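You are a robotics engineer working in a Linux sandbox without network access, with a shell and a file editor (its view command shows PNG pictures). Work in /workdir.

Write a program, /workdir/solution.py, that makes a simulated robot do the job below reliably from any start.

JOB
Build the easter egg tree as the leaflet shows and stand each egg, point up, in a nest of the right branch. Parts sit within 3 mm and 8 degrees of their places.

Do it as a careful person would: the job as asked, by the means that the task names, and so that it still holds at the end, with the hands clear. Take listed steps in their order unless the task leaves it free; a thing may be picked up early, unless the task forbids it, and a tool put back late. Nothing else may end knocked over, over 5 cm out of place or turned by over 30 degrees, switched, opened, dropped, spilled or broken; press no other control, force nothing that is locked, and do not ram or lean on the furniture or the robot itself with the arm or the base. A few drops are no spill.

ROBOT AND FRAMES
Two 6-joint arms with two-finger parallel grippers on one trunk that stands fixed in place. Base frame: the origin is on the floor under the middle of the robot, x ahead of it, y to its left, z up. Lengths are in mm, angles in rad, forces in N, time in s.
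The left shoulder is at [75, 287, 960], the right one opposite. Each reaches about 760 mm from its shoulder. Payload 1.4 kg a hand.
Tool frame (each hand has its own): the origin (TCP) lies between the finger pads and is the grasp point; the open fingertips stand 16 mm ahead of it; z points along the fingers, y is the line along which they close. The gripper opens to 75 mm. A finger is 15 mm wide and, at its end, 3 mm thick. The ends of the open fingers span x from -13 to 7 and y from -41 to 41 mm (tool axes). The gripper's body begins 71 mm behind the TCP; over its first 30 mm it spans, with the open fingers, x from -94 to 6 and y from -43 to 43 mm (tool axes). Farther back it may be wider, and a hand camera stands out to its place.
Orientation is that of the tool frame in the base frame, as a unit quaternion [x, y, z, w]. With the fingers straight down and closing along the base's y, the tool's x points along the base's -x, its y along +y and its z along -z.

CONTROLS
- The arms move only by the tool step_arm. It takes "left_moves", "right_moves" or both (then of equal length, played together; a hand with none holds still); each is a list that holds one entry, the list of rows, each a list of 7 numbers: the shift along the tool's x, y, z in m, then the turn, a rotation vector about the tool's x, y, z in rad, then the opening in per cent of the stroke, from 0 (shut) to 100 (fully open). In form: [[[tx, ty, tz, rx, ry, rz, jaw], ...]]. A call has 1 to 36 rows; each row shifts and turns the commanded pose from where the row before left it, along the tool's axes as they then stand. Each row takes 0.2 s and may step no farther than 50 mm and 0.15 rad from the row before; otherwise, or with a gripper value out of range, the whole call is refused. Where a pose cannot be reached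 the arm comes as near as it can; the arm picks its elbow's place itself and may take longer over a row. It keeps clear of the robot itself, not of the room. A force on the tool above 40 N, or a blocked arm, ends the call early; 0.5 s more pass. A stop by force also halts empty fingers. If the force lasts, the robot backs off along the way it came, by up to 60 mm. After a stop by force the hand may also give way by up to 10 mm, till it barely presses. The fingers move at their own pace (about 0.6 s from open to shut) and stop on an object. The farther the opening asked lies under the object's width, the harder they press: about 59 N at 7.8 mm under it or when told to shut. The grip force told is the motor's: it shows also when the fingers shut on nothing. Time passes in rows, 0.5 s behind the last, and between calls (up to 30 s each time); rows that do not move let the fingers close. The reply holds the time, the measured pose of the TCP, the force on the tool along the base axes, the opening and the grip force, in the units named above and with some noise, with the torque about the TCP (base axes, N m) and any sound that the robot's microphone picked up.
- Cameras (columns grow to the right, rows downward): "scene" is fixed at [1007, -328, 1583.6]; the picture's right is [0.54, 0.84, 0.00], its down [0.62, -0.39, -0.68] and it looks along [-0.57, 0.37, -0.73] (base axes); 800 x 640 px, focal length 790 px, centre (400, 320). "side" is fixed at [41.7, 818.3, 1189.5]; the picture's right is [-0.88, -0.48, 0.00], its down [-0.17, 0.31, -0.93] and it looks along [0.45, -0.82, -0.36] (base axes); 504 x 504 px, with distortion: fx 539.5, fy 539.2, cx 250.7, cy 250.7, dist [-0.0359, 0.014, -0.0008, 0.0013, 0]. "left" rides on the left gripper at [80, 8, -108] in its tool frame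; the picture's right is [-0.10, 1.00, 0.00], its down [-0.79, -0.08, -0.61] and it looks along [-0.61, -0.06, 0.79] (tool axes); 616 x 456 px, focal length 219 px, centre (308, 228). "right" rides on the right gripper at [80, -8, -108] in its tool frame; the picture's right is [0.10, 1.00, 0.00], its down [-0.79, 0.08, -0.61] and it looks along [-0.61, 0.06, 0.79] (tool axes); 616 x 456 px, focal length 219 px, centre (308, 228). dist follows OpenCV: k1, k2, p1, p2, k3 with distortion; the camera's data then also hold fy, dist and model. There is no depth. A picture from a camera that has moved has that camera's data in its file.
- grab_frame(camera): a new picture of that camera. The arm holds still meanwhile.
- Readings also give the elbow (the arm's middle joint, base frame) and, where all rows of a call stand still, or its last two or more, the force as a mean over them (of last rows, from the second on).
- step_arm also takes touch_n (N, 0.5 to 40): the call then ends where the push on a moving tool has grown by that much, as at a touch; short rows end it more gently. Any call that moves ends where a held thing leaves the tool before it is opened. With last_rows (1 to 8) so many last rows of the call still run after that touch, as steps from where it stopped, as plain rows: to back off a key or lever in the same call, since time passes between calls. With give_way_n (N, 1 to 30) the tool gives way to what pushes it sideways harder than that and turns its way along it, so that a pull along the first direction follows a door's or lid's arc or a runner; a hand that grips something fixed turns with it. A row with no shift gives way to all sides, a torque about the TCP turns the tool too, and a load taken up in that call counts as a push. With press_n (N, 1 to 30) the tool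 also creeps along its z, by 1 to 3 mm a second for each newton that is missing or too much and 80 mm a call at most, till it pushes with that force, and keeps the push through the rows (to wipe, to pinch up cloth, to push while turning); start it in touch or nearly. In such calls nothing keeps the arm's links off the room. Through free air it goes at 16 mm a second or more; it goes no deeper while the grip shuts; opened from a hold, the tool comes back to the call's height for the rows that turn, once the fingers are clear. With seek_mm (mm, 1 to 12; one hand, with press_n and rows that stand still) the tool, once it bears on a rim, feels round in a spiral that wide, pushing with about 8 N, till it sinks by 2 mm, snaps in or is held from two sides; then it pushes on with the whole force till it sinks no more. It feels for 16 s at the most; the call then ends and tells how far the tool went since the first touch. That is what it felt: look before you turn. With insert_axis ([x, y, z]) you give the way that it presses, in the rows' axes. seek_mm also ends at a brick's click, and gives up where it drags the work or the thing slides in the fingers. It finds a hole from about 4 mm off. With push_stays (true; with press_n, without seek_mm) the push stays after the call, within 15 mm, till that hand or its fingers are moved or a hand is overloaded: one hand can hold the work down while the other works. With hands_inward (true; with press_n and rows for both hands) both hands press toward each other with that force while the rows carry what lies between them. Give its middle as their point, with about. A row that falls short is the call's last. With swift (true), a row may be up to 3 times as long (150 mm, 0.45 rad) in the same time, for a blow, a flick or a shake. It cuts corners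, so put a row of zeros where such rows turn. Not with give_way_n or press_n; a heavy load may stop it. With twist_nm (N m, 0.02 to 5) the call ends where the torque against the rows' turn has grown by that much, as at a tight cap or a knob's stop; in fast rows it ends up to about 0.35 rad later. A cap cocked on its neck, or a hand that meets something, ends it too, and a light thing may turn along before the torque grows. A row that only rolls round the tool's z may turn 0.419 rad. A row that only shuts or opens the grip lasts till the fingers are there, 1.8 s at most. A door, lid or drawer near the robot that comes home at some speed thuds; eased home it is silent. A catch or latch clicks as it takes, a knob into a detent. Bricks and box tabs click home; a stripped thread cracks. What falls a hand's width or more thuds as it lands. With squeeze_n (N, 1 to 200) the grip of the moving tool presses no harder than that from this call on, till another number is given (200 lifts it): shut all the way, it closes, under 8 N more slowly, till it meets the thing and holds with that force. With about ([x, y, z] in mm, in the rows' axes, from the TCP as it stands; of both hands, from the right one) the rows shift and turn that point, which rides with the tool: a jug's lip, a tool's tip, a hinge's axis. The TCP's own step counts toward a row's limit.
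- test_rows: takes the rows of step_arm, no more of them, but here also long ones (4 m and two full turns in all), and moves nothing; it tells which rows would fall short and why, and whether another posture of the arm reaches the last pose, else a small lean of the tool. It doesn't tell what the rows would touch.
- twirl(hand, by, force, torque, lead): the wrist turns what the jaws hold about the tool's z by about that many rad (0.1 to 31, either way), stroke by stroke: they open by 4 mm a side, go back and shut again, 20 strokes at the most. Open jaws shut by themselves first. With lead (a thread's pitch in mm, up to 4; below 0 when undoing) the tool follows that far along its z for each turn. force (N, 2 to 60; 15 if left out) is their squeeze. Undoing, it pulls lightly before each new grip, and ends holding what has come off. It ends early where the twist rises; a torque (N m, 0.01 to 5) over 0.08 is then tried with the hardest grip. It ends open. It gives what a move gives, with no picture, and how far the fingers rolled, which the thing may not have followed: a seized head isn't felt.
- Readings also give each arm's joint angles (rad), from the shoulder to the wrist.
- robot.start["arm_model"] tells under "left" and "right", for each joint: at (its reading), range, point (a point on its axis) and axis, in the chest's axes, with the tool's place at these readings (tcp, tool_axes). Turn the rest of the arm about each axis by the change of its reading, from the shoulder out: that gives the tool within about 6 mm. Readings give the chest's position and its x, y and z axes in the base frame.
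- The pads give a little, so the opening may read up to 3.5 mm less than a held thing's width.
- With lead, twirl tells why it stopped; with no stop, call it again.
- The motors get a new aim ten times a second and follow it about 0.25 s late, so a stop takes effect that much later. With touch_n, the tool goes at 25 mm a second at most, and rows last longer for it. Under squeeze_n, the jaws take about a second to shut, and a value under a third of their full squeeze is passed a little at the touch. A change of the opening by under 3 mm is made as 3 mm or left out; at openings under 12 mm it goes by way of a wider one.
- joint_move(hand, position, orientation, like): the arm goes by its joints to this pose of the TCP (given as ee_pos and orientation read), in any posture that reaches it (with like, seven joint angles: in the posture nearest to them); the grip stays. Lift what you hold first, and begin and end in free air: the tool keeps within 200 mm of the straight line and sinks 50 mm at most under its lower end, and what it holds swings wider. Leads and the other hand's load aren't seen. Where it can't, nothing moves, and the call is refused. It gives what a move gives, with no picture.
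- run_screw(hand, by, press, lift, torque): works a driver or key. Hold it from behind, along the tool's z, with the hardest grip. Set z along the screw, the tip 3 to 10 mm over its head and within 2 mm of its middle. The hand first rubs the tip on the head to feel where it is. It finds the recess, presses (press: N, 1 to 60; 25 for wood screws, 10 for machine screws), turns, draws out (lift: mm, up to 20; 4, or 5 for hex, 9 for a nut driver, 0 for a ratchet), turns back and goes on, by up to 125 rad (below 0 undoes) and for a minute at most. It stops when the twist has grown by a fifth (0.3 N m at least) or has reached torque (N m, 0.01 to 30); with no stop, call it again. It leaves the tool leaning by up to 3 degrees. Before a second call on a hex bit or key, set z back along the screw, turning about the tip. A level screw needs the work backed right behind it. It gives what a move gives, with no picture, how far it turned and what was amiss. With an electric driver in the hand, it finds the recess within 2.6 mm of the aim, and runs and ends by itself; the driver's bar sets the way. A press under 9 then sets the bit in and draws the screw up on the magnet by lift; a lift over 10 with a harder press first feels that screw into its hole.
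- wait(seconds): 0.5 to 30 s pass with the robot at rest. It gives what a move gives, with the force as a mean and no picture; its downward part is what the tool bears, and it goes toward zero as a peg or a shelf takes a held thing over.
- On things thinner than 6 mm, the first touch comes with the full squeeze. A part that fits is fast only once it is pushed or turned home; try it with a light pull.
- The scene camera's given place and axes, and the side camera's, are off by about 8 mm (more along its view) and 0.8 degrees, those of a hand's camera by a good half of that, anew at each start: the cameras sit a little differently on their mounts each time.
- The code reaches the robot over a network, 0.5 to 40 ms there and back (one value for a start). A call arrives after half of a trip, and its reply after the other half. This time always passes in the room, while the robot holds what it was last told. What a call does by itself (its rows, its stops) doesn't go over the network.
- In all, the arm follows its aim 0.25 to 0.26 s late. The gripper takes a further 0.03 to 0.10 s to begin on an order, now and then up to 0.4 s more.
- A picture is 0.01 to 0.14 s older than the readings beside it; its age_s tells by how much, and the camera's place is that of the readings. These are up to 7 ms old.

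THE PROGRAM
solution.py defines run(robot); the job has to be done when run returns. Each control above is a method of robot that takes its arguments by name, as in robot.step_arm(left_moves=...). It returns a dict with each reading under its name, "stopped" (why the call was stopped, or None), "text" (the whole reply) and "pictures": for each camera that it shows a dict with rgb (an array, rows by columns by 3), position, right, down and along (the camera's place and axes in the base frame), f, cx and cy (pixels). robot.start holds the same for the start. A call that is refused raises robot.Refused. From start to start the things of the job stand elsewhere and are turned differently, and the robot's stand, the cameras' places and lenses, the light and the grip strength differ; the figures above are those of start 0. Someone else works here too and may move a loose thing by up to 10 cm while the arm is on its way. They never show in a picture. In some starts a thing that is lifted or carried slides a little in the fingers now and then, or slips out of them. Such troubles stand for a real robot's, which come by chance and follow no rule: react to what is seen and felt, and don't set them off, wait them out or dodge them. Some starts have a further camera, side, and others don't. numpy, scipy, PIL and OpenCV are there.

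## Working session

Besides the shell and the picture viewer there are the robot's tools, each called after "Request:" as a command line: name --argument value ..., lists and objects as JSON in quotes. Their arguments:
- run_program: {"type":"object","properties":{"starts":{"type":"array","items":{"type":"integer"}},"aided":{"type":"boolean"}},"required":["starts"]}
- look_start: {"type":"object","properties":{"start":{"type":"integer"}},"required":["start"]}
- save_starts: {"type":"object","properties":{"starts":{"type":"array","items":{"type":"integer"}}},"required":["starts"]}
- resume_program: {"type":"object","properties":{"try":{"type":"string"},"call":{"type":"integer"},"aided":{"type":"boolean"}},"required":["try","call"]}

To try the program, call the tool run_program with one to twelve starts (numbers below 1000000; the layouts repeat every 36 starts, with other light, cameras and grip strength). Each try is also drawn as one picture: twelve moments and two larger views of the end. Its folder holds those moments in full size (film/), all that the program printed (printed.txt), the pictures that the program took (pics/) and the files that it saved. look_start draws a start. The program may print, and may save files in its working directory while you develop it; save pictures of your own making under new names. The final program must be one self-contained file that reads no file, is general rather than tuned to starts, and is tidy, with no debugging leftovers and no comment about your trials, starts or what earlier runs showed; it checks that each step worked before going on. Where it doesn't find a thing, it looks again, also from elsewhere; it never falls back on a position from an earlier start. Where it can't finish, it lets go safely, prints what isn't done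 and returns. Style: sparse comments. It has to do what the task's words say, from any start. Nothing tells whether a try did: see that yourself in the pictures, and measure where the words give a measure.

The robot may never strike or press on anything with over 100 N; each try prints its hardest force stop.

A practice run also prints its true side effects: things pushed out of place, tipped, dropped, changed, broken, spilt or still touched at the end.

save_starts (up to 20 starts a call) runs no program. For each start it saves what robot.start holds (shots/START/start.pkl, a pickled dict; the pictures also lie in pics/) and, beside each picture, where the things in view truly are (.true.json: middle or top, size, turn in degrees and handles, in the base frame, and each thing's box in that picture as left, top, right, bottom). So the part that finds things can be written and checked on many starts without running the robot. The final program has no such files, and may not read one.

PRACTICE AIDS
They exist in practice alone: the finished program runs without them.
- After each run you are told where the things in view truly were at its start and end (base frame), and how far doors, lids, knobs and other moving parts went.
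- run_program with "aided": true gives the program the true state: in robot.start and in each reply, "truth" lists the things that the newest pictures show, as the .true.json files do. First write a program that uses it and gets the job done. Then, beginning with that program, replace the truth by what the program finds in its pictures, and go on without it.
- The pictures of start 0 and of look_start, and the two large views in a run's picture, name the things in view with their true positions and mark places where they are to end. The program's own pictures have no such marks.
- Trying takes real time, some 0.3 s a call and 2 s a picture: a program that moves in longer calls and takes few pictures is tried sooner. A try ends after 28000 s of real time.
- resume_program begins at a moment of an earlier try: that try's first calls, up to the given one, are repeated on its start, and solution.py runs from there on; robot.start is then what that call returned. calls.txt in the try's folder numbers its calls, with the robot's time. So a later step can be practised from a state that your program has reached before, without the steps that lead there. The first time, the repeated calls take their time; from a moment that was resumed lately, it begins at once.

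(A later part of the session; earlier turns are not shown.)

```bash
cd /workdir; sed -n 421,830p src/f_job.py
```

```text
            return best

        def via(best, stands, enough, onward):
            for i, stand in enumerate(stands):
                if best.cost < enough + 12 * i / len(stands):
                    break
                first = move(part.T, under, stand)
                if first.cost + 3 < best.cost and not (stand.near(part) and np.trace(stand.offset(part)) > 3.8):
                    first.cost += 3 + onward(first.end, stand.supports)
                    best = min(best, first, key=lambda option: option.cost)
            return best

        under, halfway, lying = part.chain()[1:3], (part.T[:3, 3] + site.base.T[:3, 3]) / 2, lean(part.T) > 0.8
        stands = self.stands(part, False, halfway)
        best = via(move(part.T, under, site), stands, 7, lambda T, on: min(move(T, on, site).cost, 12 if lying else np.inf))
        if lying and best.cost > 24:
            best = via(best, self.stands(part, True, halfway), 24, lambda T, on: 15 + min(move(T, on, goal).cost for goal in stands[:40:5]))
        return best

    # Handling

    def helpers(self, arm, tool, target):
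        """The other arm, if its camera can look across this one's at the target while this one goes to the pose `tool`."""
        other, across = arm.mate, unit((target - arm.eye.T[:3, 3]) * (1, 1, 0))
        there = arm.balls(arm.joints(tool, 0, np.inf), self.load(arm))
        return [other] * (other is self.steadier or self.watch(other, target, lambda ray: np.linalg.norm(np.cross(ray, across)), there))

    def confirm(self, arms, part, least, first):
        """Look at a part that is about to be taken: someone may have moved it."""
        share = self.look(arms)[part]
        hidden = self.views and self.seen[part][0] < 15
        if self.views and not hidden and part.kind in EGGS and (first or share < 0.7):
            share = self.check_egg(part)
        if not part.parent and not hidden and (share < least or share < least + 0.15 and likeness(self.views, self.things, part).wrong > 0.25):
            self.forget(part)
        self.review()
        if part not in self.parts:
            raise Mishap(f'the {part.kind} is not where it was')

    def pick(self, part, move, site, least):
        arm, grasp, start = move.arm, move.grasp, part.T
        planned, lying, arm.jaw = start @ grasp.T, lean(start) > 0.8, move.opening
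        self.travel(arm, shifted(planned, UP * HOVER))
        eye = (planned @ arm.mount)[:3, 3]
        blind = eye[2] < planned[2, 3] - 10 or blocked(Room(self.obstacles(part)), planned, eye)
        arms = [arm] + (self.helpers(arm, planned, middle(part)) if blind else [])
        part.loosen((3, 3, 0, 0, 0, 0 if part.kind in EGGS and not lying else 5))
        for attempt in range(5):
            self.confirm(arms, part, least - 0.1 * bool(attempt), not attempt)
            if part.kind == 'trunk piece' and not attempt:
                fit_spin(self.views, self.things, part)
            if site.holds(part):
                raise Mishap(f'the {part.kind} is in its place after all')
            grasp = min((other for family in grasps(part.kind, part.T, move.site.ways) for other in family),
                        key=lambda other: np.linalg.norm((part.T @ other.T - planned)[:3] * (1, 1, 1, 0.005)))
            goal = part.T @ grasp.T
            change, off = twist(inv(planned) @ goal), (goal - arm.hand.T)[:3, 3]
            if np.linalg.norm(change[3:]) > 30 * DEG or not np.isfinite(self.easiest_way(arm, part, move.site, grasp.T, grasp.width)[0]):
                raise Mishap(f'the {part.kind} is turned otherwise than it seemed')
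            if abs(off @ arm.hand.T[:3, 1]) < 2 and abs(off[2]) < 1.8 and np.linalg.norm(off) < 3:
                break
            if attempt:
                arm.hit(goal, UP * 8)
                continue
            if np.linalg.norm(off[:2]) > 6:
                arm.line(shifted(goal, -UP * off[2]))
            arm.line(goal)
        arm.shut(20 if part.kind in EGGS else 40)
        if not -4.5 < arm.opening - grasp.width < 3:
            arm.open(move.opening)
            self.forget(part)
            raise Mishap(f'no hold on the {part.kind}')
        if part.kind in EGGS and not lying and not part.parent and self.ringed(part):
            self.rings = [ring for ring in self.rings if np.linalg.norm(ring - self.footing(part)) > 20] + [self.footing(part)]
        # The pads bring the part to the middle between them.
        tool, point = arm.hand.T, apply(part.T, grasp.point)
        part.put(shifted(part.T, -tool[:3, 1] * apply(inv(tool), point)[1]), (1, 1, 0.4, 1.5, 1.5, 3 * (part.kind not in EGGS) + 0.1))
        arm.held = part
        self.look(arms)
        part.put(part.T, (0.3, 0.3, 0.3, 1, 1, 2), arm.eye)
        arm.line(shifted(arm.hand.T, UP * HOVER))

    def tool_for(self, arm, T):
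        return T @ inv(arm.held.T) @ arm.hand.T

    def track(self, arms, slide):
        """Look, allowing for the held part having slid by about `slide` mm, and try wider if it does not fit."""
        arm, part = arms[0], arms[0].held
        hold = part.local
        part.loosen(np.array([1, 1, 1.5, 1.7, 1.7, 1.7]) * slide)
        share = self.look(arms)[part]
        if not self.views:
            return
        poor = 0.45 if part.kind == 'bird' else 0.6
        if share < poor + 0.15:
            share = fit_slid(self.views, self.things, part, arm.hand.T[:3, 2]).share
        painted = part.kind in EGGS and fit_paint(self.views, self.things, part)
        if painted and slant(painted.T, part.T) > 5 * DEG:
            keep_best(part, [painted])
        if share < poor and not painted and fit_widely(self.views, self.things, part, arm.hand.T[:3, :3], (5, 0.5, 6, 2, 12, 2)).wrong > 0.35:
            part.local = hold
            raise Mishap(f'the {part.kind} is not in the fingers as it was')
        if slide <= 1 and np.linalg.norm(twist(inv(hold) @ part.local)[3:]) > 13 * DEG:
            raise Mishap(f'the {part.kind} has turned in the fingers')

    def entry_miss(self, arm, tip):
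        """How far beside the tip the shoulder alone would bring the held part's socket; its height; the shoulder's way."""
        mouth = arm.held.T[:3, 3]
        arc = np.cross(arm.before[:3, :3] @ turn(2, arm.q[0])[:, 1], mouth - apply(arm.foot, links(arm.q)[0]))
        height = mouth[2] - tip[2, 3]
        return abs((mouth - arc * height / arc[2] - tip[:3, 3]) @ tip[:3, :2]).max(), height, arc / arc[2], -arc[2]

    def enter(self, arms, site, way):
        """Line the held part's socket up with the peg and lower it over the tip, trying round about if it stands on it."""
        arm = arms[0]
        arm.line(self.tool_for(arm, site.at(way, site.depth + 10)))
        self.track(arms, 0.3)
        for x, y, yaw in [(0, 0, 0), (0, 0, 0), (0.9, 0.9, 3), (-0.9, -0.9, -3), (0.9, -0.9, -3), (-0.9, 0.9, 3)]:
            def tip():
                return site.at(way, site.depth) @ upright((x, y, 0), yaw * DEG)

            for attempt in range(14):
                arm.hit(self.tool_for(arm, shifted(tip(), 3.5 * self.entry_miss(arm, tip())[2])), UP * 9)
                if self.entry_miss(arm, tip())[0] < 0.7 + 0.04 * attempt or attempt % 5 == 4:
                    self.track(arms, 0.2)
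                    if self.entry_miss(arm, tip())[0] < 0.55 + 0.04 * attempt:
                        break
            miss, height, _, lever = self.entry_miss(arm, tip())
            if miss < 2.5:
                arm.dip((height + 5) / lever)
                for _ in range(2):
                    if self.entry_miss(arm, tip())[1] > -3:
                        arm.line(self.tool_for(arm, shifted(tip(), -7 * UP)), 5)
                if self.entry_miss(arm, tip())[1] < -3:
                    self.track(arms, 1)
                    if self.entry_miss(arm, tip())[1] < -2:
                        return
            arm.line(self.tool_for(arm, shifted(tip(), 10 * UP)))
            self.track(arms, 1)
        raise Mishap(f'the {arm.held.kind} does not go on to the peg')

    def lower(self, arms, site, way):
        """Take the held part down its peg or to the board."""
        arm = arms[0]
        for extra in (0.5, -0.5, -2):
            arm.line(self.tool_for(arm, site.level(way, extra)), 8)
            self.track(arms, 0.7)
            if (arm.held.T - site.at(way))[2, 3] < 2:
                return

    def nestle(self, arms, site, way):
        """Bring the held egg to the middle of the nest's floor, with the branch level. A nest that sinks is touched already."""
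        arm, egg, spare = arms[0], arms[0].held, 0

        def raised():
            return (site.at(way) - site.level(way))[2, 3]

        def aim(goal, tries):
            for _ in range(tries):
                arm.hit(self.tool_for(arm, goal), UP * 8)
                if (abs(egg.T - goal)[:3, 3] < (1, 1, 1.8)).all():
                    break

        arm.line(self.tool_for(arm, site.at(way, site.depth)))
        self.track(arms, 0.3)
        aim(site.at(way, 5), 3)
        for attempt in range(8):
            goal = site.level(way, spare) if raised() > 2 or raised() < -2.5 else site.at(way, spare)
            aim(goal, 3)
            if np.linalg.norm((egg.T - goal)[:3, 3]) > 12:
                break
            self.track(arms, 0.5)
            off = (egg.T - site.at(way))[:3, 3]
            if raised() < -3.5 - 0.5 * attempt:
                spare = np.clip(off[2] - 0.5, 0, 3)
            elif np.linalg.norm(off[:2]) < 1.3 + 0.2 * attempt and off[2] < 1.5 + 0.2 * attempt + spare:
                return
        raise Mishap(f'the {egg.kind} does not go down into the nest')

    def easiest_way(self, arm, part, site, hold, width):
        rate = self.rater(part, site.supports)
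        return min((rate(arm, site.at(way) @ hold, round(width + SLACK), site.lift, -3), way) for way in range(site.ways))

    def way_into(self, arm, site):
        cost, way = self.easiest_way(arm, arm.held, site, inv(arm.held.T) @ arm.hand.T, arm.opening)
        return way if np.isfinite(cost) else None

    def bring(self, arm, site):
        """Carry the held part to above the site, with the other arm's camera looking across. Returns the turn and the arms."""
        arms = [arm]
        for _ in range(3):
            way = self.way_into(arm, site)
            if way is None:
                raise Mishap(f'the {arm.held.kind} is held awkwardly')
            tool = self.tool_for(arm, site.at(way))
            self.travel(arm, shifted(tool, UP * site.lift))
            if site.base is not self.board and len(arms) == 1:
                arms += self.helpers(arm, tool, site.at(way, site.depth)[:3, 3])
            self.track(arms, 1.5)
            if arm.held.kind == 'trunk piece' and self.views:
                fit_spin(self.views, self.things, arm.held)
            self.search()
            if any(site.near(part) for part in self.parts if part.kind in EGGS and part is not arm.held):
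                raise Mishap('an egg is in the way')
            slid = twist(inv(tool) @ self.tool_for(arm, site.at(way)))
            if np.linalg.norm(slid[:3]) < 8 and np.linalg.norm(slid[3:]) < 8 * DEG:
                break
        return way, arms

    def put(self, arm, site):
        """Seat the held part in the site, let go and see how it sits."""
        part, (way, arms) = arm.held, self.bring(arm, site)
        try:
            if site.base.kind in PEGS:
                self.enter(arms, site, way)
            (self.nestle if site.depth and part.kind in EGGS else self.lower)(arms, site, way)
        except Mishap:
            arm.line(shifted(arm.hand.T, UP * site.lift))
            raise
        if self.wants_steadying(site):
            self.steadier, arm.held = arm, None
            return part.put(part.T, (1, 1, 1, 2, 2, 3), site.base)
        arm.open(arm.opening + SLACK)
        goal, held, arm.held = site.at(way), part.T, None
        free = bool(site.depth) or lean(goal) > 0.8
        part.put(pose(np.r_[held[:2, 3], goal[2, 3]], (held if part.kind in EGGS else goal)[:3, :3]),
                 (1, 1, 1, 2, 2, 3) if free else (2, 2, 0.1, 0.1, 0.1, 5), site.supports[-1] if site.supports else None)
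        arm.line(shifted(arm.hand.T, UP * site.lift))
        if site.base.kind in REACH:
            self.relieve()
        share = self.look(arms)[part]
        if self.views and part.kind in EGGS:
            self.check_egg(part)
        elif self.views and free and share < 0.5:
            self.seen[part] = self.seen[part][0], fit_widely(self.views, self.things, part, np.eye(3), (4, 4, 8, 8, 8, 5)).share
        self.review()

    def wants_steadying(self, site):
        """One egg alone tips one of the longer branches so far that it may topple; it is held until the other is in."""
        if site.base.kind not in ('long branch', 'middle branch'):
            return False
        return any(not np.allclose(nest.local, site.local) for nest in self.nests([site.base.kind], self.parts))

    def relieve(self):
        """Let go of the egg that is held in its nest, if there is one."""
        arm = self.steadier
        if arm:
            arm.open(arm.opening + SLACK)
            self.steadier = None
            arm.line(shifted(arm.hand.T, UP * 26))
            self.look([arm])

    def shed(self, arm):
        """The last resort: open the hand just above a free place, in whatever posture gets there."""
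        hand, room = self.load(arm), Room([part for part in self.parts if part is not arm.held])
        for stand, tilt, swing in product(self.stands(arm.held, False, arm.held.T[:3, 3]), (-20, -50), range(0, 360, 45)):
            R = downward(swing * DEG, tilt * DEG)
            T = pose(stand.at()[:3, 3] + UP * (4 + (hand[:, 3] - hand[:, :3] @ R[2]).max()), R)
            q = arm.joints(T)
            if not stand.depth and strain(q) < 2 and room.gap(arm.balls(q, hand)) > 20:
                self.travel(arm, T)
                arm.open(STROKE)
                self.forget(arm.held)
                return arm.line(shifted(T, UP * 50))
        raise Mishap(f'there is no place to put the {arm.held.kind} down')

    def set_down(self, arm):
        """Put the held part on the board: upright if the hold allows it, else as it comes."""
        here = arm.held.T[:3, 3]
        for stand in self.stands(arm.held, False, here) + self.stands(arm.held, True, here):
            if self.way_into(arm, stand) is not None:
                return self.put(arm, stand)
        self.shed(arm)

    def retry(self, arm, site, failures):
        """Go on with a part that is still in the hand after so many failures."""
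        if failures > 3:
            return self.shed(arm)
        self.track([arm], 1.5)
        if failures == 1 and self.way_into(arm, site) is not None:
            return self.put(arm, site)
        self.set_down(arm)

    def choose(self, parts, site):
        """A part and its next move. The arm far from the eggs takes the first of a pair, so that the other is free to fetch."""
        def best(arms):
            for part in parts:
                move = self.plan(part, site, arms)
                if move.cost < 25 or move.cost < np.inf and len(arms) == 2:
                    return part, move

        choice = best([self.far_arm(parts)]) if self.wants_steadying(site) else best(self.free_arms) if self.steadier else None
        if not choice:
            self.relieve()
        return choice or best(self.arms)

    def far_arm(self, parts):
        return max(self.arms, key=lambda arm: sum(np.linalg.norm((part.T - arm.foot)[:3, 3]) for part in parts))

    def advance(self, kind, site, attempt):
        """Make one move toward having a part of this kind in the site."""
        if attempt > 4:
            self.relieve()
        if kind == 'bird' and attempt == 0:
            for bird in self.loose(kind):
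                self.forget(bird)
        self.seek([] if self.loose(kind) else [kind])
        self.settle()
        for egg in self.loose(kind) if kind in EGGS else ():
            if lean(egg.T) > 9 * DEG and egg in self.parts:
                self.study(egg)
        parts = [part for part in self.loose(kind) if site.near(part)] or self.loose(kind)
        if not parts:
            raise Mishap(f'the {kind} is not to be found')
        if site.holds(parts[0], 1 + 0.1 * attempt):
            return
        # A part on its way goes first, then what is near the foot: the branches will hang over it.
        parts.sort(key=lambda part: np.linalg.norm((part.T - self.tree[0].T)[:2, 3]) * (part is not self.latest))
        choice = self.choose(parts, site)
        if not choice:
            self.forget(parts[0])
            raise Mishap(f'no hold takes the {kind} to its place')
        self.latest, move = choice
        self.pick(self.latest, move, site, (0.4 if kind == 'bird' else 0.55) - 0.03 * attempt)
        self.put(move.arm, move.site)

    def fill(self, kind, site):
        failures = 0
        for attempt in range(16):
            failures = failures + 1 if self.holder() else 0
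            try:
                self.retry(self.holder(), site, failures) if failures else self.advance(kind, site, attempt)
            except Mishap as trouble:
                print(trouble)
            arm = self.holder()
            if arm and arm.opening < 8:
                self.forget(arm.held)
            for part in self.loose(kind):
                if not self.holder() and site.holds(part, 1 + 0.1 * attempt):
                    site.seat(part)
                    self.tree.append(part)
                    self.sites[part] = site
                    return
        raise Mishap(f'the {kind} is not in its place')

    def next_step(self):
        """The kind of part that the leaflet asks for next and its site, or no kind when all are there."""
        under = self.tree[:2] + self.stack
        if len(self.stack) < len(STACK):
            kind, owner = STACK[len(self.stack)], [part for part in under if part.kind in PEGS][-1]
            seat = PEGS[owner.kind][0] + BAR_TOP * (under[-1] is not owner)
            square = heading(inv(owner.T) @ self.board.T)
            yaw = square - wrap(square, np.pi / 2) + np.clip(wrap(square, np.pi / 2), -2.5 * DEG, 2.5 * DEG)
            yaw += np.pi / 2 * (kind in ('long branch', 'short branch'))
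            return kind, Site(owner, upright(UP * seat, yaw), PEGS[owner.kind][1] - seat, SYMMETRY[kind], under[-2:])
        for kind, branch in EGGS.items():
            sites, fetcher = self.nests([branch], self.tree), self.far_arm(self.loose(kind)).mate
            if sites:
                return kind, max(sites, key=lambda site: np.linalg.norm((site.at() - fetcher.foot)[:3, 3]))
        return None, None

    def inspect(self):
        """Look the tree over from both sides; an egg or the bird that does not sit right counts as loose again."""
        self.relieve()
        arms = [arm for arm in self.arms if self.watch(arm, self.tree[0].T[:3, 3] + UP * 130, lambda ray: abs(ray[1]))]
        eggs = [part for part in self.tree if part.kind in EGGS]
        self.look(arms)
        for egg in eggs:
            if self.views and self.seen[egg][0] > 25:
                self.check_egg(egg)
        self.review()

    def build(self):
        self.survey()
        self.seek(PARTS)
        if not self.tree:
            raise Mishap('the foot is not to be found')
        for _ in range(24):
            if not self.next_step()[0]:
                self.inspect()
            if not self.next_step()[0]:
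                return
            self.fill(*self.next_step())
        raise Mishap('not all parts stay in their places')

    def withdraw(self):
        for arm in self.arms:
            try:
                self.relieve()
                if arm.held:
                    self.set_down(arm)
                arm.follow(self.way(arm, arm.park))
            except Mishap as trouble:
                print(trouble)


def run(robot):
    job = Job(robot)
    try:
        job.build()
    except Mishap as trouble:
        print(f'Not done: {trouble}. Not on the tree:', ', '.join((Counter(PARTS) - Counter(part.kind for part in job.tree)).elements()))
    job.withdraw()
```

```bash
cd /workdir; cat src/d_arm.py; cat src/a_geom.py
```

```text
# ---------------------------------------------------------------- arms

class Mishap(Exception):
    """A step did not go as it should."""


UPPER, FORE, WRIST, BEND, TCP = 264.0, 252.24, 74.0, 0.24017, np.array([44.0, 0.0, 166.3])
LOWEST = np.array([-2.3, -1.45, 0.44, -1.47, -1.47, -1.97])
HIGHEST = np.array([2.3, 1.97, 2.95, 1.47, 1.47, 1.97])
PLAY = np.array([3.0, 1.0, 0.7, 0.8, 2.0, 1.3]) / 1000
LAG = np.array([(-7, -28, -22, -19, -13, -13), (6, 22, 16, 16, 11, 12)]) / 1000
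# How far off the joints' zeros, their sag, the pose of the arm's foot and that of the camera's mount may be.
DOUBT = np.diag(np.r_[0.018, 0.025, 0.025, 0.055, 0.05, 0.055, [0.014] * 6, np.repeat([11, 0.012, 3.5, 0.008], 3)] ** 2)
STROKE, SPARE = 75.0, 0.055


def links(q):
    """The middles of the shoulder, the elbow and both wrist joints, from the arm's foot."""
    pitch = np.cumsum(q[1:4]) - (0, BEND, 0)
    out = 20 + np.r_[0, np.cumsum((UPPER, FORE, WRIST) * np.sin(pitch))]
    return np.c_[out * np.cos(q[0]), out * np.sin(q[0]), np.r_[0, np.cumsum((UPPER, FORE, WRIST) * np.cos(pitch))]]


def forward(q):
    R = turn(2, q[0]) @ turn(1, q[1] + q[2] + q[3]) @ turn(0, q[4]) @ turn(2, q[5])
    return pose(links(q)[3] + R @ TCP, R)


def inverse(T):
    wrist = T[:3, 3] - T[:3, :3] @ TCP
    swing = np.arctan2(wrist[1], wrist[0])
    M = turn(2, swing).T @ T[:3, :3]
    pitch = np.arctan2(M[0, 2], M[2, 2]) % (2 * np.pi)
    out, up = np.hypot(wrist[0], wrist[1]) - 20 - WRIST * np.sin(pitch), wrist[2] - WRIST * np.cos(pitch)
    bend = np.arccos(np.clip((out ** 2 + up ** 2 - UPPER ** 2 - FORE ** 2) / (2 * UPPER * FORE), -1, 1))
    lift = np.arctan2(out, up) - np.arctan2(FORE * np.sin(bend), UPPER + FORE * np.cos(bend))
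    return np.array([swing, lift, bend + BEND, pitch - lift - bend - BEND,
                     -np.arcsin(np.clip(M[1, 2], -1, 1)), np.arctan2(M[1, 0], M[1, 1])])


def load(q):
    """Roughly, the weight's lever on each joint."""
    levers = 0.62 * np.sin(np.cumsum(q[1:4]))
    return np.r_[0, np.cumsum(levers[::-1])[::-1], 0.4 * np.sin(q[4]) * np.cos(q[1:4].sum()), 0]


def slopes(f, x):
    """How the pose f(x) moves, in its own axes, with each element of x."""
    back = inv(f(x))
    return np.array([twist(back @ f(x + d)) for d in 1e-5 * np.eye(len(x))]).T / 1e-5


@cache
def hand_balls(opening):
    """Balls (x, y, z, radius) that fill out the hand, in the tool's axes."""
    z = np.array([15.5, 9, 1, -8, -18, -28, -38, -49, -60])
    backs, thicks = np.interp(-z, (-16, 11, 37, 60), (-7, -26, -47, -92)), np.interp(-z, (-16, 11, 37, 60), (3, 7, 17, 24))
    balls = [(x, side * (opening / 2 + y), c, np.interp(-c, (0, 60), (0, 4)))
             for c, back, thick in zip(z, backs, thicks) for x in np.linspace(back, 6.5, int((6.5 - back) / 11) + 2)
             for side in (-1, 1) for y in (0, thick)]
    balls += [(x, y, -79, 10) for x in np.linspace(-86, -2, 7) for y in np.linspace(-35, 35, 6)]
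    balls += [(-44, 0, c, 32) for c in (-105, -125, -145, -170)] + [(-82, 0, -98, 17)]
    return np.array(balls + [(x, 0, -120, 13) for x in range(-5, 75, 15)] + [(86, y, -116, 17) for y in (-7, 7)])


class Arm:
    """One arm: its readings, a running estimate of how they differ from the truth, and its moves."""

    def __init__(self, robot, name):
        self.robot, self.name, self.sign = robot, name, 1 if name == 'right' else -1
        self.foot = pose((60, -300 * self.sign, 960))
        self.read(robot.start)
        self.command, self.adrift, self.jaw, self.side, self.held, self.mate = self.told, False, STROKE, np.zeros(6), None, None
        picture = robot.start['pictures'].get(name) or robot.grab_frame(camera=name)['pictures'][name]
        self.mount = inv(self.told) @ camera(picture)
        self.lag, self.bias, self.doubt = LAG.copy(), np.zeros(24), DOUBT.copy()
        self.eye, self.tone, self.forearm = Body(np.eye(4)), None, Thing('forearm', np.eye(4), np.ones(6))
        self.hand = Thing('hand', inv(self.mount), (4, 4, 4, 0.3, 0.3, 0.3), self.eye)
        self.predict()
        self.home = self.joints(pose((340, -250 * self.sign, 970), downward(0, 5 * DEG)))
        self.park = self.joints(pose((280, -460 * self.sign, 970), downward(-0.5 * self.sign, 0)))

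    def read(self, reply):
        self.reply, self.opening = reply, reply[self.name + '_grip_width']
        j = reply[self.name + '_joint angles']
        self.told = pose(reply[self.name + '_ee_pos'], Rotation.from_quat(reply[self.name + '_orientation']).as_matrix())
        # The joint angles are told more coarsely than the tool's pose.
        q, scale = np.array([j[0], j[1], j[3], j[4], j[5] - np.pi / 2, j[6]]), np.repeat([10, 1400], 3)
        q[[0, 4, 5]] *= self.sign
        J, off = slopes(forward, q) * scale[:, None], twist(inv(self.foot @ forward(q)) @ self.told) * scale
        self.q = q + np.linalg.solve(J.T @ J + np.eye(6) * 1e6, J.T @ off)

    def snap(self):
        self.predict()
        return View(self.robot.grab_frame(camera=self.name)['pictures'][self.name], self.eye)

    def eye_at(self, q, side, bias):
        true = q + bias[:6] + bias[6:12] * load(q) - PLAY * side
        return self.foot @ screw(bias[12:18]) @ forward(true) @ self.mount @ screw(bias[18:])

    def predict(self):
        self.eye.local = self.expected = self.eye_at(self.q, self.side, self.bias)
        self.H = slopes(lambda bias: self.eye_at(self.q, self.side, bias), self.bias)
        self.eye.cov = self.spread = self.H @ self.doubt @ self.H.T + np.diag(np.repeat([0.1, 3e-4], 3) ** 2)
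        self.before = self.foot @ screw(self.bias[12:18])
        self.after = self.mount @ screw(self.bias[18:]) @ self.hand.local
        self.hand.solids = hand_shape(self.opening)
        self.forearm.local = self.foot @ pose(links(self.q)[1], turn(2, self.q[0]) @ turn(1, self.q[1] + self.q[2] - BEND))

    def allow(self):
        """Raise the doubt until it covers the camera's pose as first fitted; further fits keep to what was expected."""
        seen = self.eye.local
        off = twist(inv(self.expected) @ seen)
        for share in 0.002 * 2.0 ** np.arange(10):
            if off @ np.linalg.solve(self.spread, off) < 30:
                break
            self.doubt = self.doubt + share * DOUBT
            self.predict()
        self.eye.local, self.eye.rest, self.eye.cov = seen, self.expected, self.spread

    def learn(self):
        """Take the camera's pose as fitted to a picture into the estimate."""
        seen, cov = self.eye.local, self.eye.cov
        gain = self.doubt @ self.H.T @ np.linalg.inv(self.spread)
        for _ in range(2):
            self.bias = self.bias + gain @ twist(inv(self.eye_at(self.q, self.side, self.bias)) @ seen)
        self.doubt = self.doubt - gain @ (self.spread - cov) @ gain.T
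        self.predict()

    def tool(self, q, side=0):
        return self.before @ forward(q + self.bias[:6] + self.bias[6:12] * load(q) - PLAY * side) @ self.after

    def unsure(self, q):
        """By how many mm the tool may lie beside where it is expected at q."""
        J = slopes(lambda bias: self.eye_at(q, 0, bias) @ self.hand.local, self.bias)[:3]
        return np.sqrt(np.trace(J @ self.doubt @ J.T))

    def joints(self, T, side=0, spare=0):
        """The readings at which the tool is truly at T, or None if they lie over `spare` beyond the ranges in use."""
        q = inverse(inv(self.before) @ T @ inv(self.after)) - self.bias[:6] + PLAY * side
        q = q - self.bias[6:12] * load(q)
        return q if (q > LOWEST - spare).all() and (q < HIGHEST + spare).all() and q[2] + self.bias[2] > 0.3 else None

    def balls(self, q, hand):
        """Balls that fill out the arm at q, with the given ones in its hand."""
        joints = apply(self.foot, links(q))
        motor = joints[3] - turn(2, q[0]) @ turn(1, q[1:4].sum()) @ (62, 0, 0)
        limbs = np.concatenate([np.linspace(a, b, n) for a, b, n in zip(joints, joints[1:], (5, 7, 2))] + [[motor]])[2:]
        return np.r_[np.c_[apply(self.tool(q), hand[:, :3]), hand[:, 3]], np.c_[limbs, np.full(len(limbs), 42)]]

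    def aim(self, q):
        return self.foot @ forward(np.clip(q, LOWEST - SPARE, HIGHEST + SPARE))

    def send(self, aims, rest, **options):
        """Command the joint angles one after the other, then hold still for `rest` rows."""
        rows, jaw = [], float(np.clip(self.jaw / STROKE * 100, 0, 100))
        for goal in map(self.aim, aims):
            whole = twist(inv(self.command) @ goal)
            for left in range(int(max(np.linalg.norm(whole[:3]) / 48, np.linalg.norm(whole[3:]) / 0.145)) + 1, 0, -1):
                d = twist(inv(self.command) @ goal) / left
                self.command = self.command @ screw(d)
                rows.append([*map(float, d[:3] / 1000), *map(float, d[3:]), jaw])
        rows += [[0, 0, 0, 0, 0, 0, jaw]] * rest
        start = self.q
        for i in range(0, len(rows), 36):
            reply = self.robot.step_arm(**{self.name + '_moves': [rows[i:i + 36]]}, **options)
            trouble = reply['stopped'] or next((key for key in reply if 'out of reach' in key), None)
            self.read(reply)
            self.mate.read(reply)
            if reply['stopped']:
                self.mate.command = self.mate.told
            if trouble:
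                self.restart()
                break
            if self.held and self.opening < 8:
                trouble = f'the {self.held.kind} is lost'
                break
        self.doubt[:6, :6] += np.eye(6) * (0.004 ** 2 * np.linalg.norm(self.q - start) + 0.0003 ** 2)
        self.predict()
        if trouble:
            raise Mishap(f'the {self.name} arm stopped: {trouble}')

    def restart(self):
        """After a stop, make the commanded pose a known one again."""
        self.command, self.adrift = self.aim(inverse(inv(self.foot) @ shifted(self.told, UP * 3))), False
        try:
            self.robot.joint_move(hand=self.name, position=self.command[:3, 3].tolist(), like=list(self.reply[self.name + '_joint angles']),
                                  orientation=Rotation.from_matrix(self.command[:3, :3]).as_quat().tolist())
        except self.robot.Refused:
            self.command, self.adrift = self.told, True
        self.read(self.robot.wait(seconds=0.5))
        self.predict()

    def friction(self, q):
        """By how much each joint trails its command at q, going down and going up its range."""
        return self.lag * (1 + 0.6 * (abs(load(q)) - (0, 1, 0.68, 0.2, 0.1, 0)))

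    def follow(self, route, pace=42, free=True):
        """Go through the joint angles of the route, at `pace` mm a row, commanding ahead by the joints' friction.

        The commands end in the middle of the friction, where no joint creeps on. A free move shows the friction.
        """
        aims, q, run = [], self.q, np.zeros(6)
        for goal in route:
            d = twist(inv(forward(q)) @ forward(goal))
            count = int(max(np.linalg.norm(d[:3]) / pace, np.linalg.norm(d[3:]) / 0.12, abs(goal - q).max() / 0.15)) + 1
            step = (goal - q) / count
            for _ in range(count):
                q, run = q + step, np.where(step * run > 0, run + step, step)
                self.side = np.clip(self.side + step / 0.003, -1, 1)
                aims.append(q + ([1 - self.side, 1 + self.side] * self.friction(q)).mean(0))
        self.send(aims + [aims[-1], aims[-1], q + self.friction(q).mean(0)], 0)
        for i in np.flatnonzero(free & (abs(run) > 0.009)):
            self.lag[int(run[i] > 0), i] += 0.4 * np.clip(q[i] - self.q[i], -0.01, 0.01)
        self.lag = LAG * np.clip(self.lag / LAG, 0.15, 1.8)

    def line(self, T, pace=14):
        """Take the tool straight to T."""
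        start = self.hand.T
        d = twist(inv(start) @ T)
        count = int(np.linalg.norm(d[:3]) / 25) + 1
        route = [self.joints(start @ screw(d * (k + 1) / count), 0, SPARE) for k in range(count)]
        if route[-1] is None:
            raise Mishap(f'the {self.name} arm cannot reach')
        self.follow([q for q in route if q is not None], pace, free=False)

    def run_up(self, away):
        """A small step in all joints, enough to free each from its friction, that moves the tool about by `away`."""
        J = self.hand.T[:3, :3] @ slopes(self.tool, self.q)[:3]
        least, plain = np.array([9, 20, 16, 16, 15, 15]) / 1000, np.linalg.pinv(J) @ away
        steps = [signs * np.maximum(least, signs * plain) for signs in map(np.array, product((-1, 1), repeat=6))]
        return min((step for step in steps if step[1] < 0), key=lambda step: np.linalg.norm(J @ step - away))

    def hit(self, T, away):
        """Back off and come to T, so that every joint ends moving and lands alike each time."""
        back = self.run_up(away)
        q = self.joints(T, -np.sign(back), SPARE)
        if q is None:
            raise Mishap(f'the {self.name} arm cannot reach')
        self.follow([q + back, q + back, q + back / 2, q], 40)

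    def dip(self, angle):
        """Lower the arm by the shoulder alone; friction holds the other joints where they are."""
        easy, shoulder = self.q + self.friction(self.q).mean(0), np.eye(6)[1]
        lead, self.side[1] = np.ptp(self.friction(self.q)[:, 1]) / 2, 1
        self.send([easy + shoulder * (lead + angle * k / 3) for k in (1, 2, 3, 3, 3)] + [easy + shoulder * angle], 0)

    def shut(self, force):
        self.jaw = 0
        self.send([], 3, squeeze_n=force)

    def open(self, opening):
        """Stop leaning on what is held, then let go."""
        self.send([self.q + self.friction(self.q).mean(0)], 0)
        self.jaw = opening
        self.send([], 1)
from collections import Counter
from functools import cache
from itertools import product, takewhile
from types import SimpleNamespace

import cv2
import numpy as np
from scipy import ndimage
from scipy.linalg import block_diag
from scipy.spatial import ConvexHull
from scipy.spatial.distance import cdist
from scipy.spatial.transform import Rotation

DEG = np.pi / 180
UP = np.array([0.0, 0.0, 1.0])


# ---------------------------------------------------------------- poses

def turn(axis, angle):
    c, s = np.cos(angle), np.sin(angle)
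    i, j = (axis + 1) % 3, (axis + 2) % 3
    R = np.eye(3)
    R[i, i] = R[j, j] = c
    R[j, i], R[i, j] = s, -s
    return R


def pose(p=(0, 0, 0), R=np.eye(3)):
    T = np.eye(4)
    T[:3, :3], T[:3, 3] = R, p
    return T


def upright(p, yaw=0.0):
    return pose(p, turn(2, yaw))


def inv(T):
    return pose(-T[:3, :3].T @ T[:3, 3], T[:3, :3].T)


def apply(T, points):
    return np.asarray(points) @ T[:3, :3].T + T[:3, 3]


def rotvec(R):
    return Rotation.from_matrix(R).as_rotvec()


def screw(d):
    return pose(d[:3], Rotation.from_rotvec(d[3:]).as_matrix())


def twist(T):
    return np.r_[T[:3, 3], rotvec(T[:3, :3])]


def shifted(T, d):
    return pose(T[:3, 3] + d, T[:3, :3])


def lean(T):
    return np.arccos(np.clip(T[2, 2], -1, 1))


def slant(A, B):
    return lean(inv(A) @ B)


def heading(T):
    return np.arctan2(T[1, 0] - T[0, 1], T[0, 0] + T[1, 1])


def wrap(angle, period=2 * np.pi):
    return (angle + period / 2) % period - period / 2


def unit(v):
    return v / np.maximum(np.linalg.norm(v, axis=-1, keepdims=True), 1e-9)


def skew(v):
    return np.array([[0, -v[2], v[1]], [v[2], 0, -v[0]], [-v[1], v[0], 0]])
```

```bash
cd /workdir; cat src/b_shapes.py; cat dev/hooks.py
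```

```text
# ---------------------------------------------------------------- shapes (mm)

class Solid:
    """A convex piece of one stuff. Only its edges within the heights `span` are looked for in pictures."""

    def __init__(self, points, stuff, span=(-np.inf, np.inf)):
        points = np.asarray(points, float)
        hull = ConvexHull(points)
        self.planes, face = np.unique(hull.equations.round(4), axis=0, return_inverse=True)
        i, k = np.nonzero((hull.neighbors > np.arange(len(face))[:, None]) & (face[hull.neighbors] != face[:, None]))
        self.ends = points[np.c_[hull.simplices[i, (k + 1) % 3], hull.simplices[i, (k + 2) % 3]]]
        self.faces = np.c_[face[i], face[hull.neighbors[i, k]]]
        self.sharp = self.planes[self.faces, :3].prod(1).sum(1) < 0.5
        self.triangles, self.normals = points[hull.simplices], hull.equations[:, :3]
        self.points, self.stuff, self.span = points[hull.vertices], STUFFS.index(stuff), span
        self.centre = (points.min(0) + points.max(0)) / 2
        self.radius = np.linalg.norm(points - self.centre, axis=1).max()

    def distance(self, points):
        return (points @ self.planes[:, :3].T + self.planes[:, 3]).max(1)


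def box(x, y, z):
    return [(a, b, c) for a in x for b in y for c in z]


def lathe(profile, x=0.0, n=28):
    a = np.arange(n) * 2 * np.pi / n
    return np.concatenate([np.c_[x + r * np.cos(a), r * np.sin(a), np.full(n, z)] for r, z in profile])


def slab(outline, half):
    return [(x, y, z) for x, z in outline for y in (-half, half)]


def peg(z0, z1):
    return Solid(box((-6.1, 6.1), (-6.1, 6.1), (z0, z1)), 'trunk')


def board_shape():
    rim = ((2.3, 0), (0.7, -0.7), (0, -2.3), (0, -9.5), (0.9, -11.3))
    return [Solid([p for cut, z in rim for p in box((cut - 149.8, 149.8 - cut), (cut - 370, 370 - cut), (z,))], 'board')]


def foot_shape():
    return [Solid(lathe([(60.8, 7.3), (59.5, 15.5), (29.3, FOOT_TOP)], n=48), 'foot'), Solid(lathe([(67, 0), (67, 6.8)]), 'board', UNSEEN)]


def branch_shape(reach):
    bar = [box(side * np.array(x), side * np.array(y), (0, BAR_TOP - 0.2))
           for side in (-1, 1) for x, y in (((7, reach - 21), (-12.3, 12.3)), ((-7, 7), (7, 12.3)))]
    return [Solid(points, 'branch') for points in bar] + [
        Solid(lathe([(22.2, 0.6), (22.9, 6), (22.9, NEST_TOP)], x), 'nest') for x in (-reach, reach)]


def shell(a, b):
    """Points on an egg, at the angles a from its blunt end and b round it."""
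    width = 20.85 * np.sin(a) * (1 + 0.14 * np.cos(a) + 0.05 * np.cos(a) ** 2)
    return np.c_[width * np.cos(b), width * np.sin(b), 27.4 - 28 * np.cos(a)]


def egg_shape(stuff):
    return [Solid(shell(*np.array(list(product(np.linspace(0.2, np.pi - 0.2, 13), np.arange(0, 360, 18) * DEG))).T), stuff)]


@cache
def egg_paint():
    """Four flowers and two rings of pins: points from the belly, their normals, and how pale each is beside the rest."""
    marks = [(91.2 + 22.5 * r * np.sin(k * 15 * DEG), 30 * r * np.cos(k * 15 * DEG), (-r) ** k / r ** (k - 1))
             for r in (0.68, 1) for k in range(24)]
    marks += [(90.6 + side * far, 11.25 * k, -pale * (-1) ** k) for side in (-1, 1) for far, pale in ((40.8, 1), (51, 0.7)) for k in range(8)]
    marks += [(90.6 + side * far, b, -0.5) for side in (-1, 1) for far, b in ((0, 0), (8, 45), (22, 45), (31, 0), (31, 25), (31, -25))]
    a, b, pale = np.concatenate([np.array(marks) + (0, 90 * k, 0) for k in range(4)]).T * [[DEG], [DEG], [1]]
    points = shell(a, b)
    return np.float32(points - UP * EGG_BELLY), np.float32(unit(np.cross(shell(a, b + 1e-3) - points, shell(a + 1e-3, b) - points))), np.float32(pale - pale.mean())


def bird_shape():
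    tail = [(-24.5, 56.5), (-28.7, 50), (-19.5, 32), (-11, 42)]
    belly = [(-19.5, 32), (-10, 25), (0.8, 22.7), (10.5, 23.7), (21, 33), (5, 43.3), (-11, 42)]
    head = [(21, 33), (22.7, 47), (22, 54.5), (17, 59.7), (9.5, 54.5), (5, 43.3)]
    beak = [(22.7, 47), (28, 51.5), (22, 54.5)]
    return [Solid(slab(WING, 7.4), 'red'), Solid(lathe([(13.5, 0), (13.5, 21.8), (11.5, 24.3)]), 'bird')] + [
        Solid(slab(outline, 7.2), 'bird') for outline in (tail, belly, head, beak)]


def hand_shape(opening):
    solids = [Solid(box((-94, 6), (-46, 46), (-101, -68)), 'grip', UNSEEN),
              Solid(lathe([(33, -101), (33, -200)], -44, 8), 'grip', UNSEEN),
              Solid(box((-20, 92), (-20, 20), (-140, -103)), 'grip', UNSEEN)]
    for side in (-1, 1):
        rings = [box((back, 6.5), side * (opening / 2 + np.array([-0.4, thick])), (z,)) for z, back, thick in
                 ((14, -5.5, 2.2), (-11, -24.3, 6.4), (-37, -43, 16.7), (-58, -92, 24), (-80, -94, 24))]
        solids += [Solid(a + b, 'grip', (-28, 20)) for a, b in zip(rings, rings[1:])]
    return solids


# Log colour beside that of the board (red over green, green over blue, brightness): the path that shade and gloss
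# take each stuff along, and the spread about it. The grip stands for all that is grey.
COLOURS = {
    'table': ([(-0.30, -0.08, -0.55), (-0.30, -0.12, -0.27), (-0.27, -0.14, -0.1)], (0.032, 0.034, 0.2)),
    'board': ([(0.03, 0.05, -0.25), (0, 0, 0), (-0.04, -0.05, 0.15)], (0.018, 0.024, 0.16)),
    'trunk': ([(0.29, 0.22, -1.12), (0.18, 0, -0.75)], (0.033, 0.045, 0.3)),
    'foot': ([(0.53, 0.19, -1.2), (0.31, -0.06, -0.8), (0.03, -0.21, -0.2)], (0.06, 0.045, 0.22)),
    'branch': ([(-0.25, 0.05, -0.2), (-0.5, 0.15, -0.8), (-0.47, 0.22, -1.2)], (0.08, 0.065, 0.22)),
    'nest': ([(0.04, 0.3, -0.15), (0.14, 0.46, -1.0)], (0.028, 0.07, 0.24)),
    'red': ([(0.5, 0, -0.8), (1.03, -0.09, -1.0), (0.2, -0.21, -0.1)], (0.11, 0.08, 0.24)),
    'blue': ([(-0.13, -0.38, -0.5), (-0.28, -0.63, -0.66), (-0.55, -0.85, -0.72)], (0.055, 0.045, 0.33)),
    'yellow': ([(0.04, 0.3, 0), (0.13, 0.7, -0.5), (0.14, 1.2, -0.55)], (0.04, 0.14, 0.28)),
    'bird': ([(0.08, 0.14, -0.7), (-0.06, -0.05, 0.1)], (0.022, 0.032, 0.24)),
    'grip': ([(-0.03, -0.12, -1.3), (-0.14, -0.28, -0.9), (-0.09, -0.23, 0.2)], (0.04, 0.05, 0.45)),
}
STUFFS = list(COLOURS)
PALE, REDS, GREENS, OCHRES = ([STUFFS.index(stuff) for stuff in kin.split()]
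                              for kin in ('board bird', 'red foot trunk', 'table branch', 'nest yellow trunk'))
UNSEEN = (0, 0)
BOARD_LEVEL, FOOT_TOP, TRUNK_TOP, BAR_TOP, NEST_TOP, NEST_FLOOR, EGG_BELLY = 752.0, 26.0, 34.0, 12.0, 17.3, 5.7, 22.0
WING = [(-14.6, 38.7), (8.2, 33.5), (-3.1, 27.1)]
REACH = {'long branch': 110.0, 'middle branch': 85.0, 'short branch': 57.0}
EGGS = {'red egg': 'long branch', 'blue egg': 'middle branch', 'yellow egg': 'short branch'}
PEGS = {'peg': (FOOT_TOP, 42.0), 'trunk piece': (TRUNK_TOP, 62.0)}
SHAPES = {
    'board': board_shape(),
    'foot': foot_shape(),
    'peg': [peg(FOOT_TOP + 1.2, 42)],
    'trunk piece': [Solid(lathe([(13.55, 0), (13.55, TRUNK_TOP)]), 'trunk'), peg(TRUNK_TOP, 62)],
    'bird': bird_shape(),
    'forearm': [Solid(lathe([(42, -30), (42, 300)], n=8), 'grip', UNSEEN)],
    **{kind: branch_shape(reach) for kind, reach in REACH.items()},
    **{kind: egg_shape(kind.split()[0]) for kind in EGGS},
}


class Body:
    """A pose on a parent (None: the room), with its covariance in the body's own axes."""

    def __init__(self, T, spread=(1, 1, 1, 1, 1, 1), parent=None):
        self.put(T, spread, parent)

    @property
    def T(self):
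        return self.parent.T @ self.local if self.parent else self.local

    def put(self, T, spread, parent=None):
        self.parent, self.local, self.cov = parent, inv(parent.T) @ T if parent else T, np.zeros((6, 6))
        self.loosen(spread)

    def loosen(self, spread):
        """Add doubt: mm along and degrees about the base axes."""
        R = np.kron(np.eye(2), self.T[:3, :3])
        self.cov = self.cov + R.T @ np.diag((np.array(spread) * np.repeat([1, DEG], 3)) ** 2) @ R

    def tether(self, place, spread):
        """Take it to lie within `spread` mm of this place on its parent, whatever earlier pictures seemed to show."""
        self.local = pose(place, self.local[:3, :3])
        self.cov = block_diag(np.diag(np.square(spread)), self.cov[3:, 3:])

    def straighten(self, spread):
        """Take it to lean on its parent by no more than about `spread` degrees."""
        self.local = upright(self.local[:3, 3], heading(self.local))
        self.cov = block_diag(self.cov[:3, :3], np.eye(2) * (spread * DEG) ** 2, self.cov[5, 5])

    def chain(self):
        return [self] + (self.parent.chain() if self.parent else [])

    def levelled(self):
        """The pose that it would have if neither it nor anything under it leaned."""
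        T = upright(self.local[:3, 3], heading(self.local))
        return self.parent.levelled() @ T if self.parent else T


class Thing(Body):
    def __init__(self, kind, T, spread, parent=None):
        super().__init__(T, spread, parent)
        self.kind, self.solids = kind, SHAPES.get(kind)


def cast(things, eye, rays):
    """Where rays from the eye first meet the things: depth, index of the thing, stuff and surface normal."""
    n = len(rays)
    depth, owner, stuff, normal = np.full(n, 1e4), np.full(n, -1), np.zeros(n, int), np.zeros((n, 3))
    for index, thing in enumerate(things):
        T = thing.T
        origin, local = apply(inv(T), eye), rays @ T[:3, :3]
        for solid in thing.solids:
            to = solid.centre - origin
            near = np.flatnonzero(to @ to - np.maximum(local @ to, 0) ** 2 < solid.radius ** 2)
            if not len(near):
                continue
            slope = local[near] @ solid.planes[:, :3].T
            t = -(solid.planes[:, :3] @ origin + solid.planes[:, 3]) / np.where(slope == 0, 1e-12, slope)
            enter = np.where(slope < 0, t, -np.inf)
            first = enter.max(1)
            hit = (first < np.where(slope < 0, np.inf, t).min(1)) & (first > 20) & (first < depth[near])
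            k = near[hit]
            depth[k], owner[k], stuff[k] = first[hit], index, solid.stuff
            normal[k] = solid.planes[enter[hit].argmax(1), :3] @ T[:3, :3].T
    return depth, owner, stuff, normal


# ---------------- dev hooks
import pickle as _pk, time as _tm, traceback as _tb
_LOG = open('log.txt', 'w'); _SN = []; _J = [None]; _N = [0, 0]
np.set_printoptions(precision=1, suppress=True, linewidth=220)
def dbg(*a):
    print('[%d %.0fs]' % (_N[0], _T[0]), *a, file=_LOG, flush=True)
_T = [0.0]; _TRUTH = [None]; _TR = {}; _CAP = 1800
class _Rob:
    def __init__(s, r): s.r = r; s.start = r.start; s.Refused = r.Refused
    def __getattr__(s, n):
        f = getattr(s.r, n)
        def g(**k):
            _N[0] += 1
            try: out = f(**k)
            except s.r.Refused as e: dbg('REPLY refused', n, e); raise
            _T[0] = out.get('time', _T[0])
            if n == 'grab_frame': _N[1] += 1; _TRUTH[0] = out.get('truth'); _TR[_N[1]] = out.get('truth')
            if _T[0] > _CAP: raise TimeoutError('cap')
            if out.get('stopped') or 'sound' in out.get('text', '').lower(): dbg('REPLY', n, out.get('stopped'), [l for l in out['text'].split('\n') if 'sound' in l.lower()])
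            return out
        return g
def _state(job):
    bodies = [job.board] + job.parts + [a.hand for a in job.arms] + [a.eye for a in job.arms]
    return dict(bodies=[(getattr(b, 'kind', 'eye'), b.local.copy(), b.cov.copy(), bodies.index(b.parent) if b.parent in bodies else None) for b in bodies],
                tree=[bodies.index(p) for p in job.tree], sites={bodies.index(p): (bodies.index(x.base), x.local, x.depth, x.ways, x.place) for p, x in job.sites.items() if p in bodies and x.base in bodies}, rings=list(job.rings), steadier=job.steadier and job.steadier.name, overseer=job.overseer.T, call=_N[0], pic=_N[1],
                arms=[{k: (v.copy() if hasattr(v, 'copy') else v) for k, v in vars(a).items() if k not in ('robot', 'eye', 'hand', 'held', 'forearm', 'mate')} | dict(held=bodies.index(a.held) if a.held in bodies else None, reply={k: v for k, v in a.reply.items() if k not in ('pictures', 'arm_model', 'truth')}) for a in job.arms])
def _wrap(cls, name, after=None, before=None):
    f = getattr(cls, name)
    def g(s, *a, **k):
        t = _tm.process_time(); b = before(s, *a, **k) if before else None
        out = f(s, *a, **k)
        if after: after(s, out, b, _tm.process_time() - t, *a, **k)
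        return out
    setattr(cls, name, g)
def _pp(T): return '%s lean %.1f hd %.1f' % (T[:3, 3], lean(T) / DEG, heading(T) / DEG)
def _short(k): return ''.join(w[0] for w in k.split()) if ' ' in k else k[:2]
_MER = []
_wrap(View, 'locate', lambda s, o, b, t, *a: _MER.append(o))
_ft = fit_tipping
def fit_tipping(views, things, thing):
    T = thing.T; _ft(views, things, thing); dbg('  tipping', thing.kind, twist(inv(T) @ thing.T)[3:] / DEG)
_fs = fit_spin
def fit_spin(views, things, thing):
    T = thing.T; _fs(views, things, thing); dbg('  spin', thing.kind, 'by %.1f' % (twist(inv(T) @ thing.T)[5] / DEG), 'hd %.1f' % (heading(thing.T) / DEG))
_fw = fit_widely
def fit_widely(views, things, thing, *a):
    T = thing.T; s = _fw(views, things, thing, *a); d = twist(inv(T) @ thing.T)
    dbg('  wide', thing.kind, 'share %.2f' % s.share, d[:3], d[3:] / DEG); return s
_fsl = fit_slid
def fit_slid(views, things, thing, way):
    T = thing.T; s = _fsl(views, things, thing, way); dbg('  slid', thing.kind, 'share %.2f by %.1f' % (s.share, (thing.T - T)[:3, 3] @ way)); return s
_fly = fit_lying
def fit_lying(views, things, egg):
    s = _fly(views, things, egg); dbg('  lying', egg.kind, 'share %.2f' % s.share, _pp(egg.T)); return s
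_fp = fit_paint
def fit_paint(views, things, egg):
    s = _fp(views, things, egg); dbg('  paint', egg.kind, *(['z %.1f share %.2f slant %.0f lean %.0f' % (s.paint, s.share, slant(s.T, egg.T) / DEG, lean(s.T) / DEG)] if s else ['-'])); return s
_fl = fit_tilt
def fit_tilt(views, things, egg, usual):
    t = _tm.process_time(); s = _fl(views, things, egg, usual); d = inv(usual) @ egg.T
    dbg('  tilt', egg.kind, 'share %.2f q %.2f' % (s.share, s.quality), _pp(d), '%.1fs' % (_tm.process_time() - t)); return s
def _look_b(s, arms):
    _MER.clear(); _SN.append(dict(before=_state(s), arms=[a.name for a in arms])); return [a.eye.T for a in arms], [a.held.local if a.held else None for a in arms]
def _look_a(s, seen, b, t, arms):
    _SN[-1]['after'] = _state(s)
    d = [twist(inv(e) @ a.eye.T) for e, a in zip(b[0], arms)]
    hd = ['held %s %s' % (twist(inv(h) @ a.held.local)[:3], twist(inv(h) @ a.held.local)[3:] / DEG) for h, a in zip(b[1], arms) if h is not None and a.held]
    seen = s.seen
    dbg('look#%d' % (len(_SN) - 1), *['%s %.1fmm %.1fdeg m%.2f' % (a.name[0], np.linalg.norm(x[:3]), np.linalg.norm(x[3:]) / DEG, m) for a, x, m in zip(arms, d, _MER)], *hd,
        ' '.join('%s:%d/%.0f' % (_short(k.kind), v[0], v[1] * 100) for k, v in seen.items() if v[0] > 15 and (v[1] < 0.6 or k.parent in [a.eye for a in arms] and k.kind != 'hand')), '%.1fs' % t)
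_wrap(Job, 'look', _look_a, _look_b)
def _search_a(s, out, b, t, *a):
    dbg('search %.1fs' % t, 'missing', s.missing(), '; '.join('%s %s' % (_short(p.kind), _pp(inv(s.board.T) @ p.T)) for p in s.parts if p not in b))
_wrap(Job, 'search', _search_a, lambda s, *a: list(s.parts))
_wrap(Job, 'survey', lambda s, *a: (dbg('board', _pp(s.board.T), 'hands', [twist(a.mount @ a.hand.local)[:3] for a in s.arms]), _SN.append(dict(after=_state(s), arms=['left', 'right']))))
def _plan_a(s, m, b, t, part, site, f):
    dbg('plan %.1fs' % t, part.kind, _pp(part.T), 'cost %.1f' % m.cost, *([m.arm.name, 'to', m.site.base.kind, m.end[:3, 3], 'tilt %.0f rough %d' % (np.arcsin(m.grasp.T[2, 0]) / DEG, m.grasp.rough)] if np.isfinite(m.cost) else []))
_wrap(Job, 'plan', _plan_a)
_wrap(Job, 'entry_miss', lambda s, o, b, t, arm, tip: dbg('  miss %.2f h %.1f' % o[:2], np.round((arm.held.T[:3, 3] - o[2] * o[1] - tip[:3, 3])[:2], 2).tolist()) if _tb.extract_stack()[-3].line.startswith(('if self.entry',)) else None)
def _force(a): return np.array(a.reply[a.name + '_contact_force'])
_wrap(Arm, 'line', lambda s, o, b, t, T, *a, **k: dbg('  line', s.name[0], 'err', (s.hand.T - T)[:3, 3], 'F', _force(s)))
_wrap(Arm, 'hit', lambda s, o, b, t, T, *a, **k: dbg('  hit', s.name[0], 'err', (s.hand.T - T)[:3, 3]))
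_wrap(Arm, 'dip', lambda s, o, b, t, *a: dbg('  dip', s.name[0], 'moved', (s.hand.T - b)[:3, 3], 'F', _force(s)), lambda s, *a: s.hand.T)
_wrap(Arm, 'shut', lambda s, o, b, t, *a: dbg('  grip', s.name[0], a, s.opening, s.reply[s.name + '_gripper_force']))
_wrap(Arm, 'open', lambda s, o, b, t, *a: dbg('  open', s.name[0], a, s.opening))
_wrap(Job, 'watch', lambda s, o, b, t, arm, target, *a, **k: dbg('watch %.1fs' % t, arm.name, o, 'eye-target', arm.eye.T[:3, 3] - target))
_wrap(Job, 'travel', lambda s, o, b, t, arm, T, *a, **k: dbg('travel %.1fs' % t, arm.name, 'err', (arm.tool(arm.q) - T)[:3, 3]))
_wrap(Job, 'relieve', None, lambda s: s.steadier and dbg('RELIEVE', s.steadier.name))
_wrap(Job, 'shed', None, lambda s, a: dbg('SHED'))
_wrap(Job, 'study', lambda s, o, b, t, e: dbg('STUDY', e.kind, _pp(e.T)))
_wrap(Job, 'overlook', lambda s, *a: dbg('OVERLOOK'))
_wrap(Job, 'forget', None, lambda s, p: dbg('FORGET', p.kind, _pp(p.T)))
_wrap(Job, 'put', lambda s, o, b, t, arm, site: dbg('PUT', b.kind, 'on', site.base.kind, _pp(inv(site.at()) @ b.T), 'holds', site.holds(b), '| tree leans', np.array([lean(p.T) / DEG for p in s.tree[2:]])), lambda s, arm, site: arm.held)
_wrap(Job, '__init__', lambda s, *a: _J.__setitem__(0, s))
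_wrap(Job, 'inspect', lambda s, *a: dbg('INSPECT', '; '.join('%s %s' % (_short(p.kind), _pp(x.offset(p))) for p, x in s.sites.items() if p in s.parts)))
_print = print
def print(*a, **k):
    if 'file' not in k: dbg('>>', *a)
    _print(*a, **k)
_run = run
def run(robot):
    try:
        _run(_Rob(robot))
    except Exception:
        dbg(_tb.format_exc()); _print('CRASH', _tb.format_exc()[-300:])
    finally:
        if _J[0]: _SN.append(dict(after=_state(_J[0]), arms=[]))
        _pk.dump(_SN, open('snaps.pkl', 'wb')); _pk.dump(_TR, open('truth.pkl', 'wb'))
```

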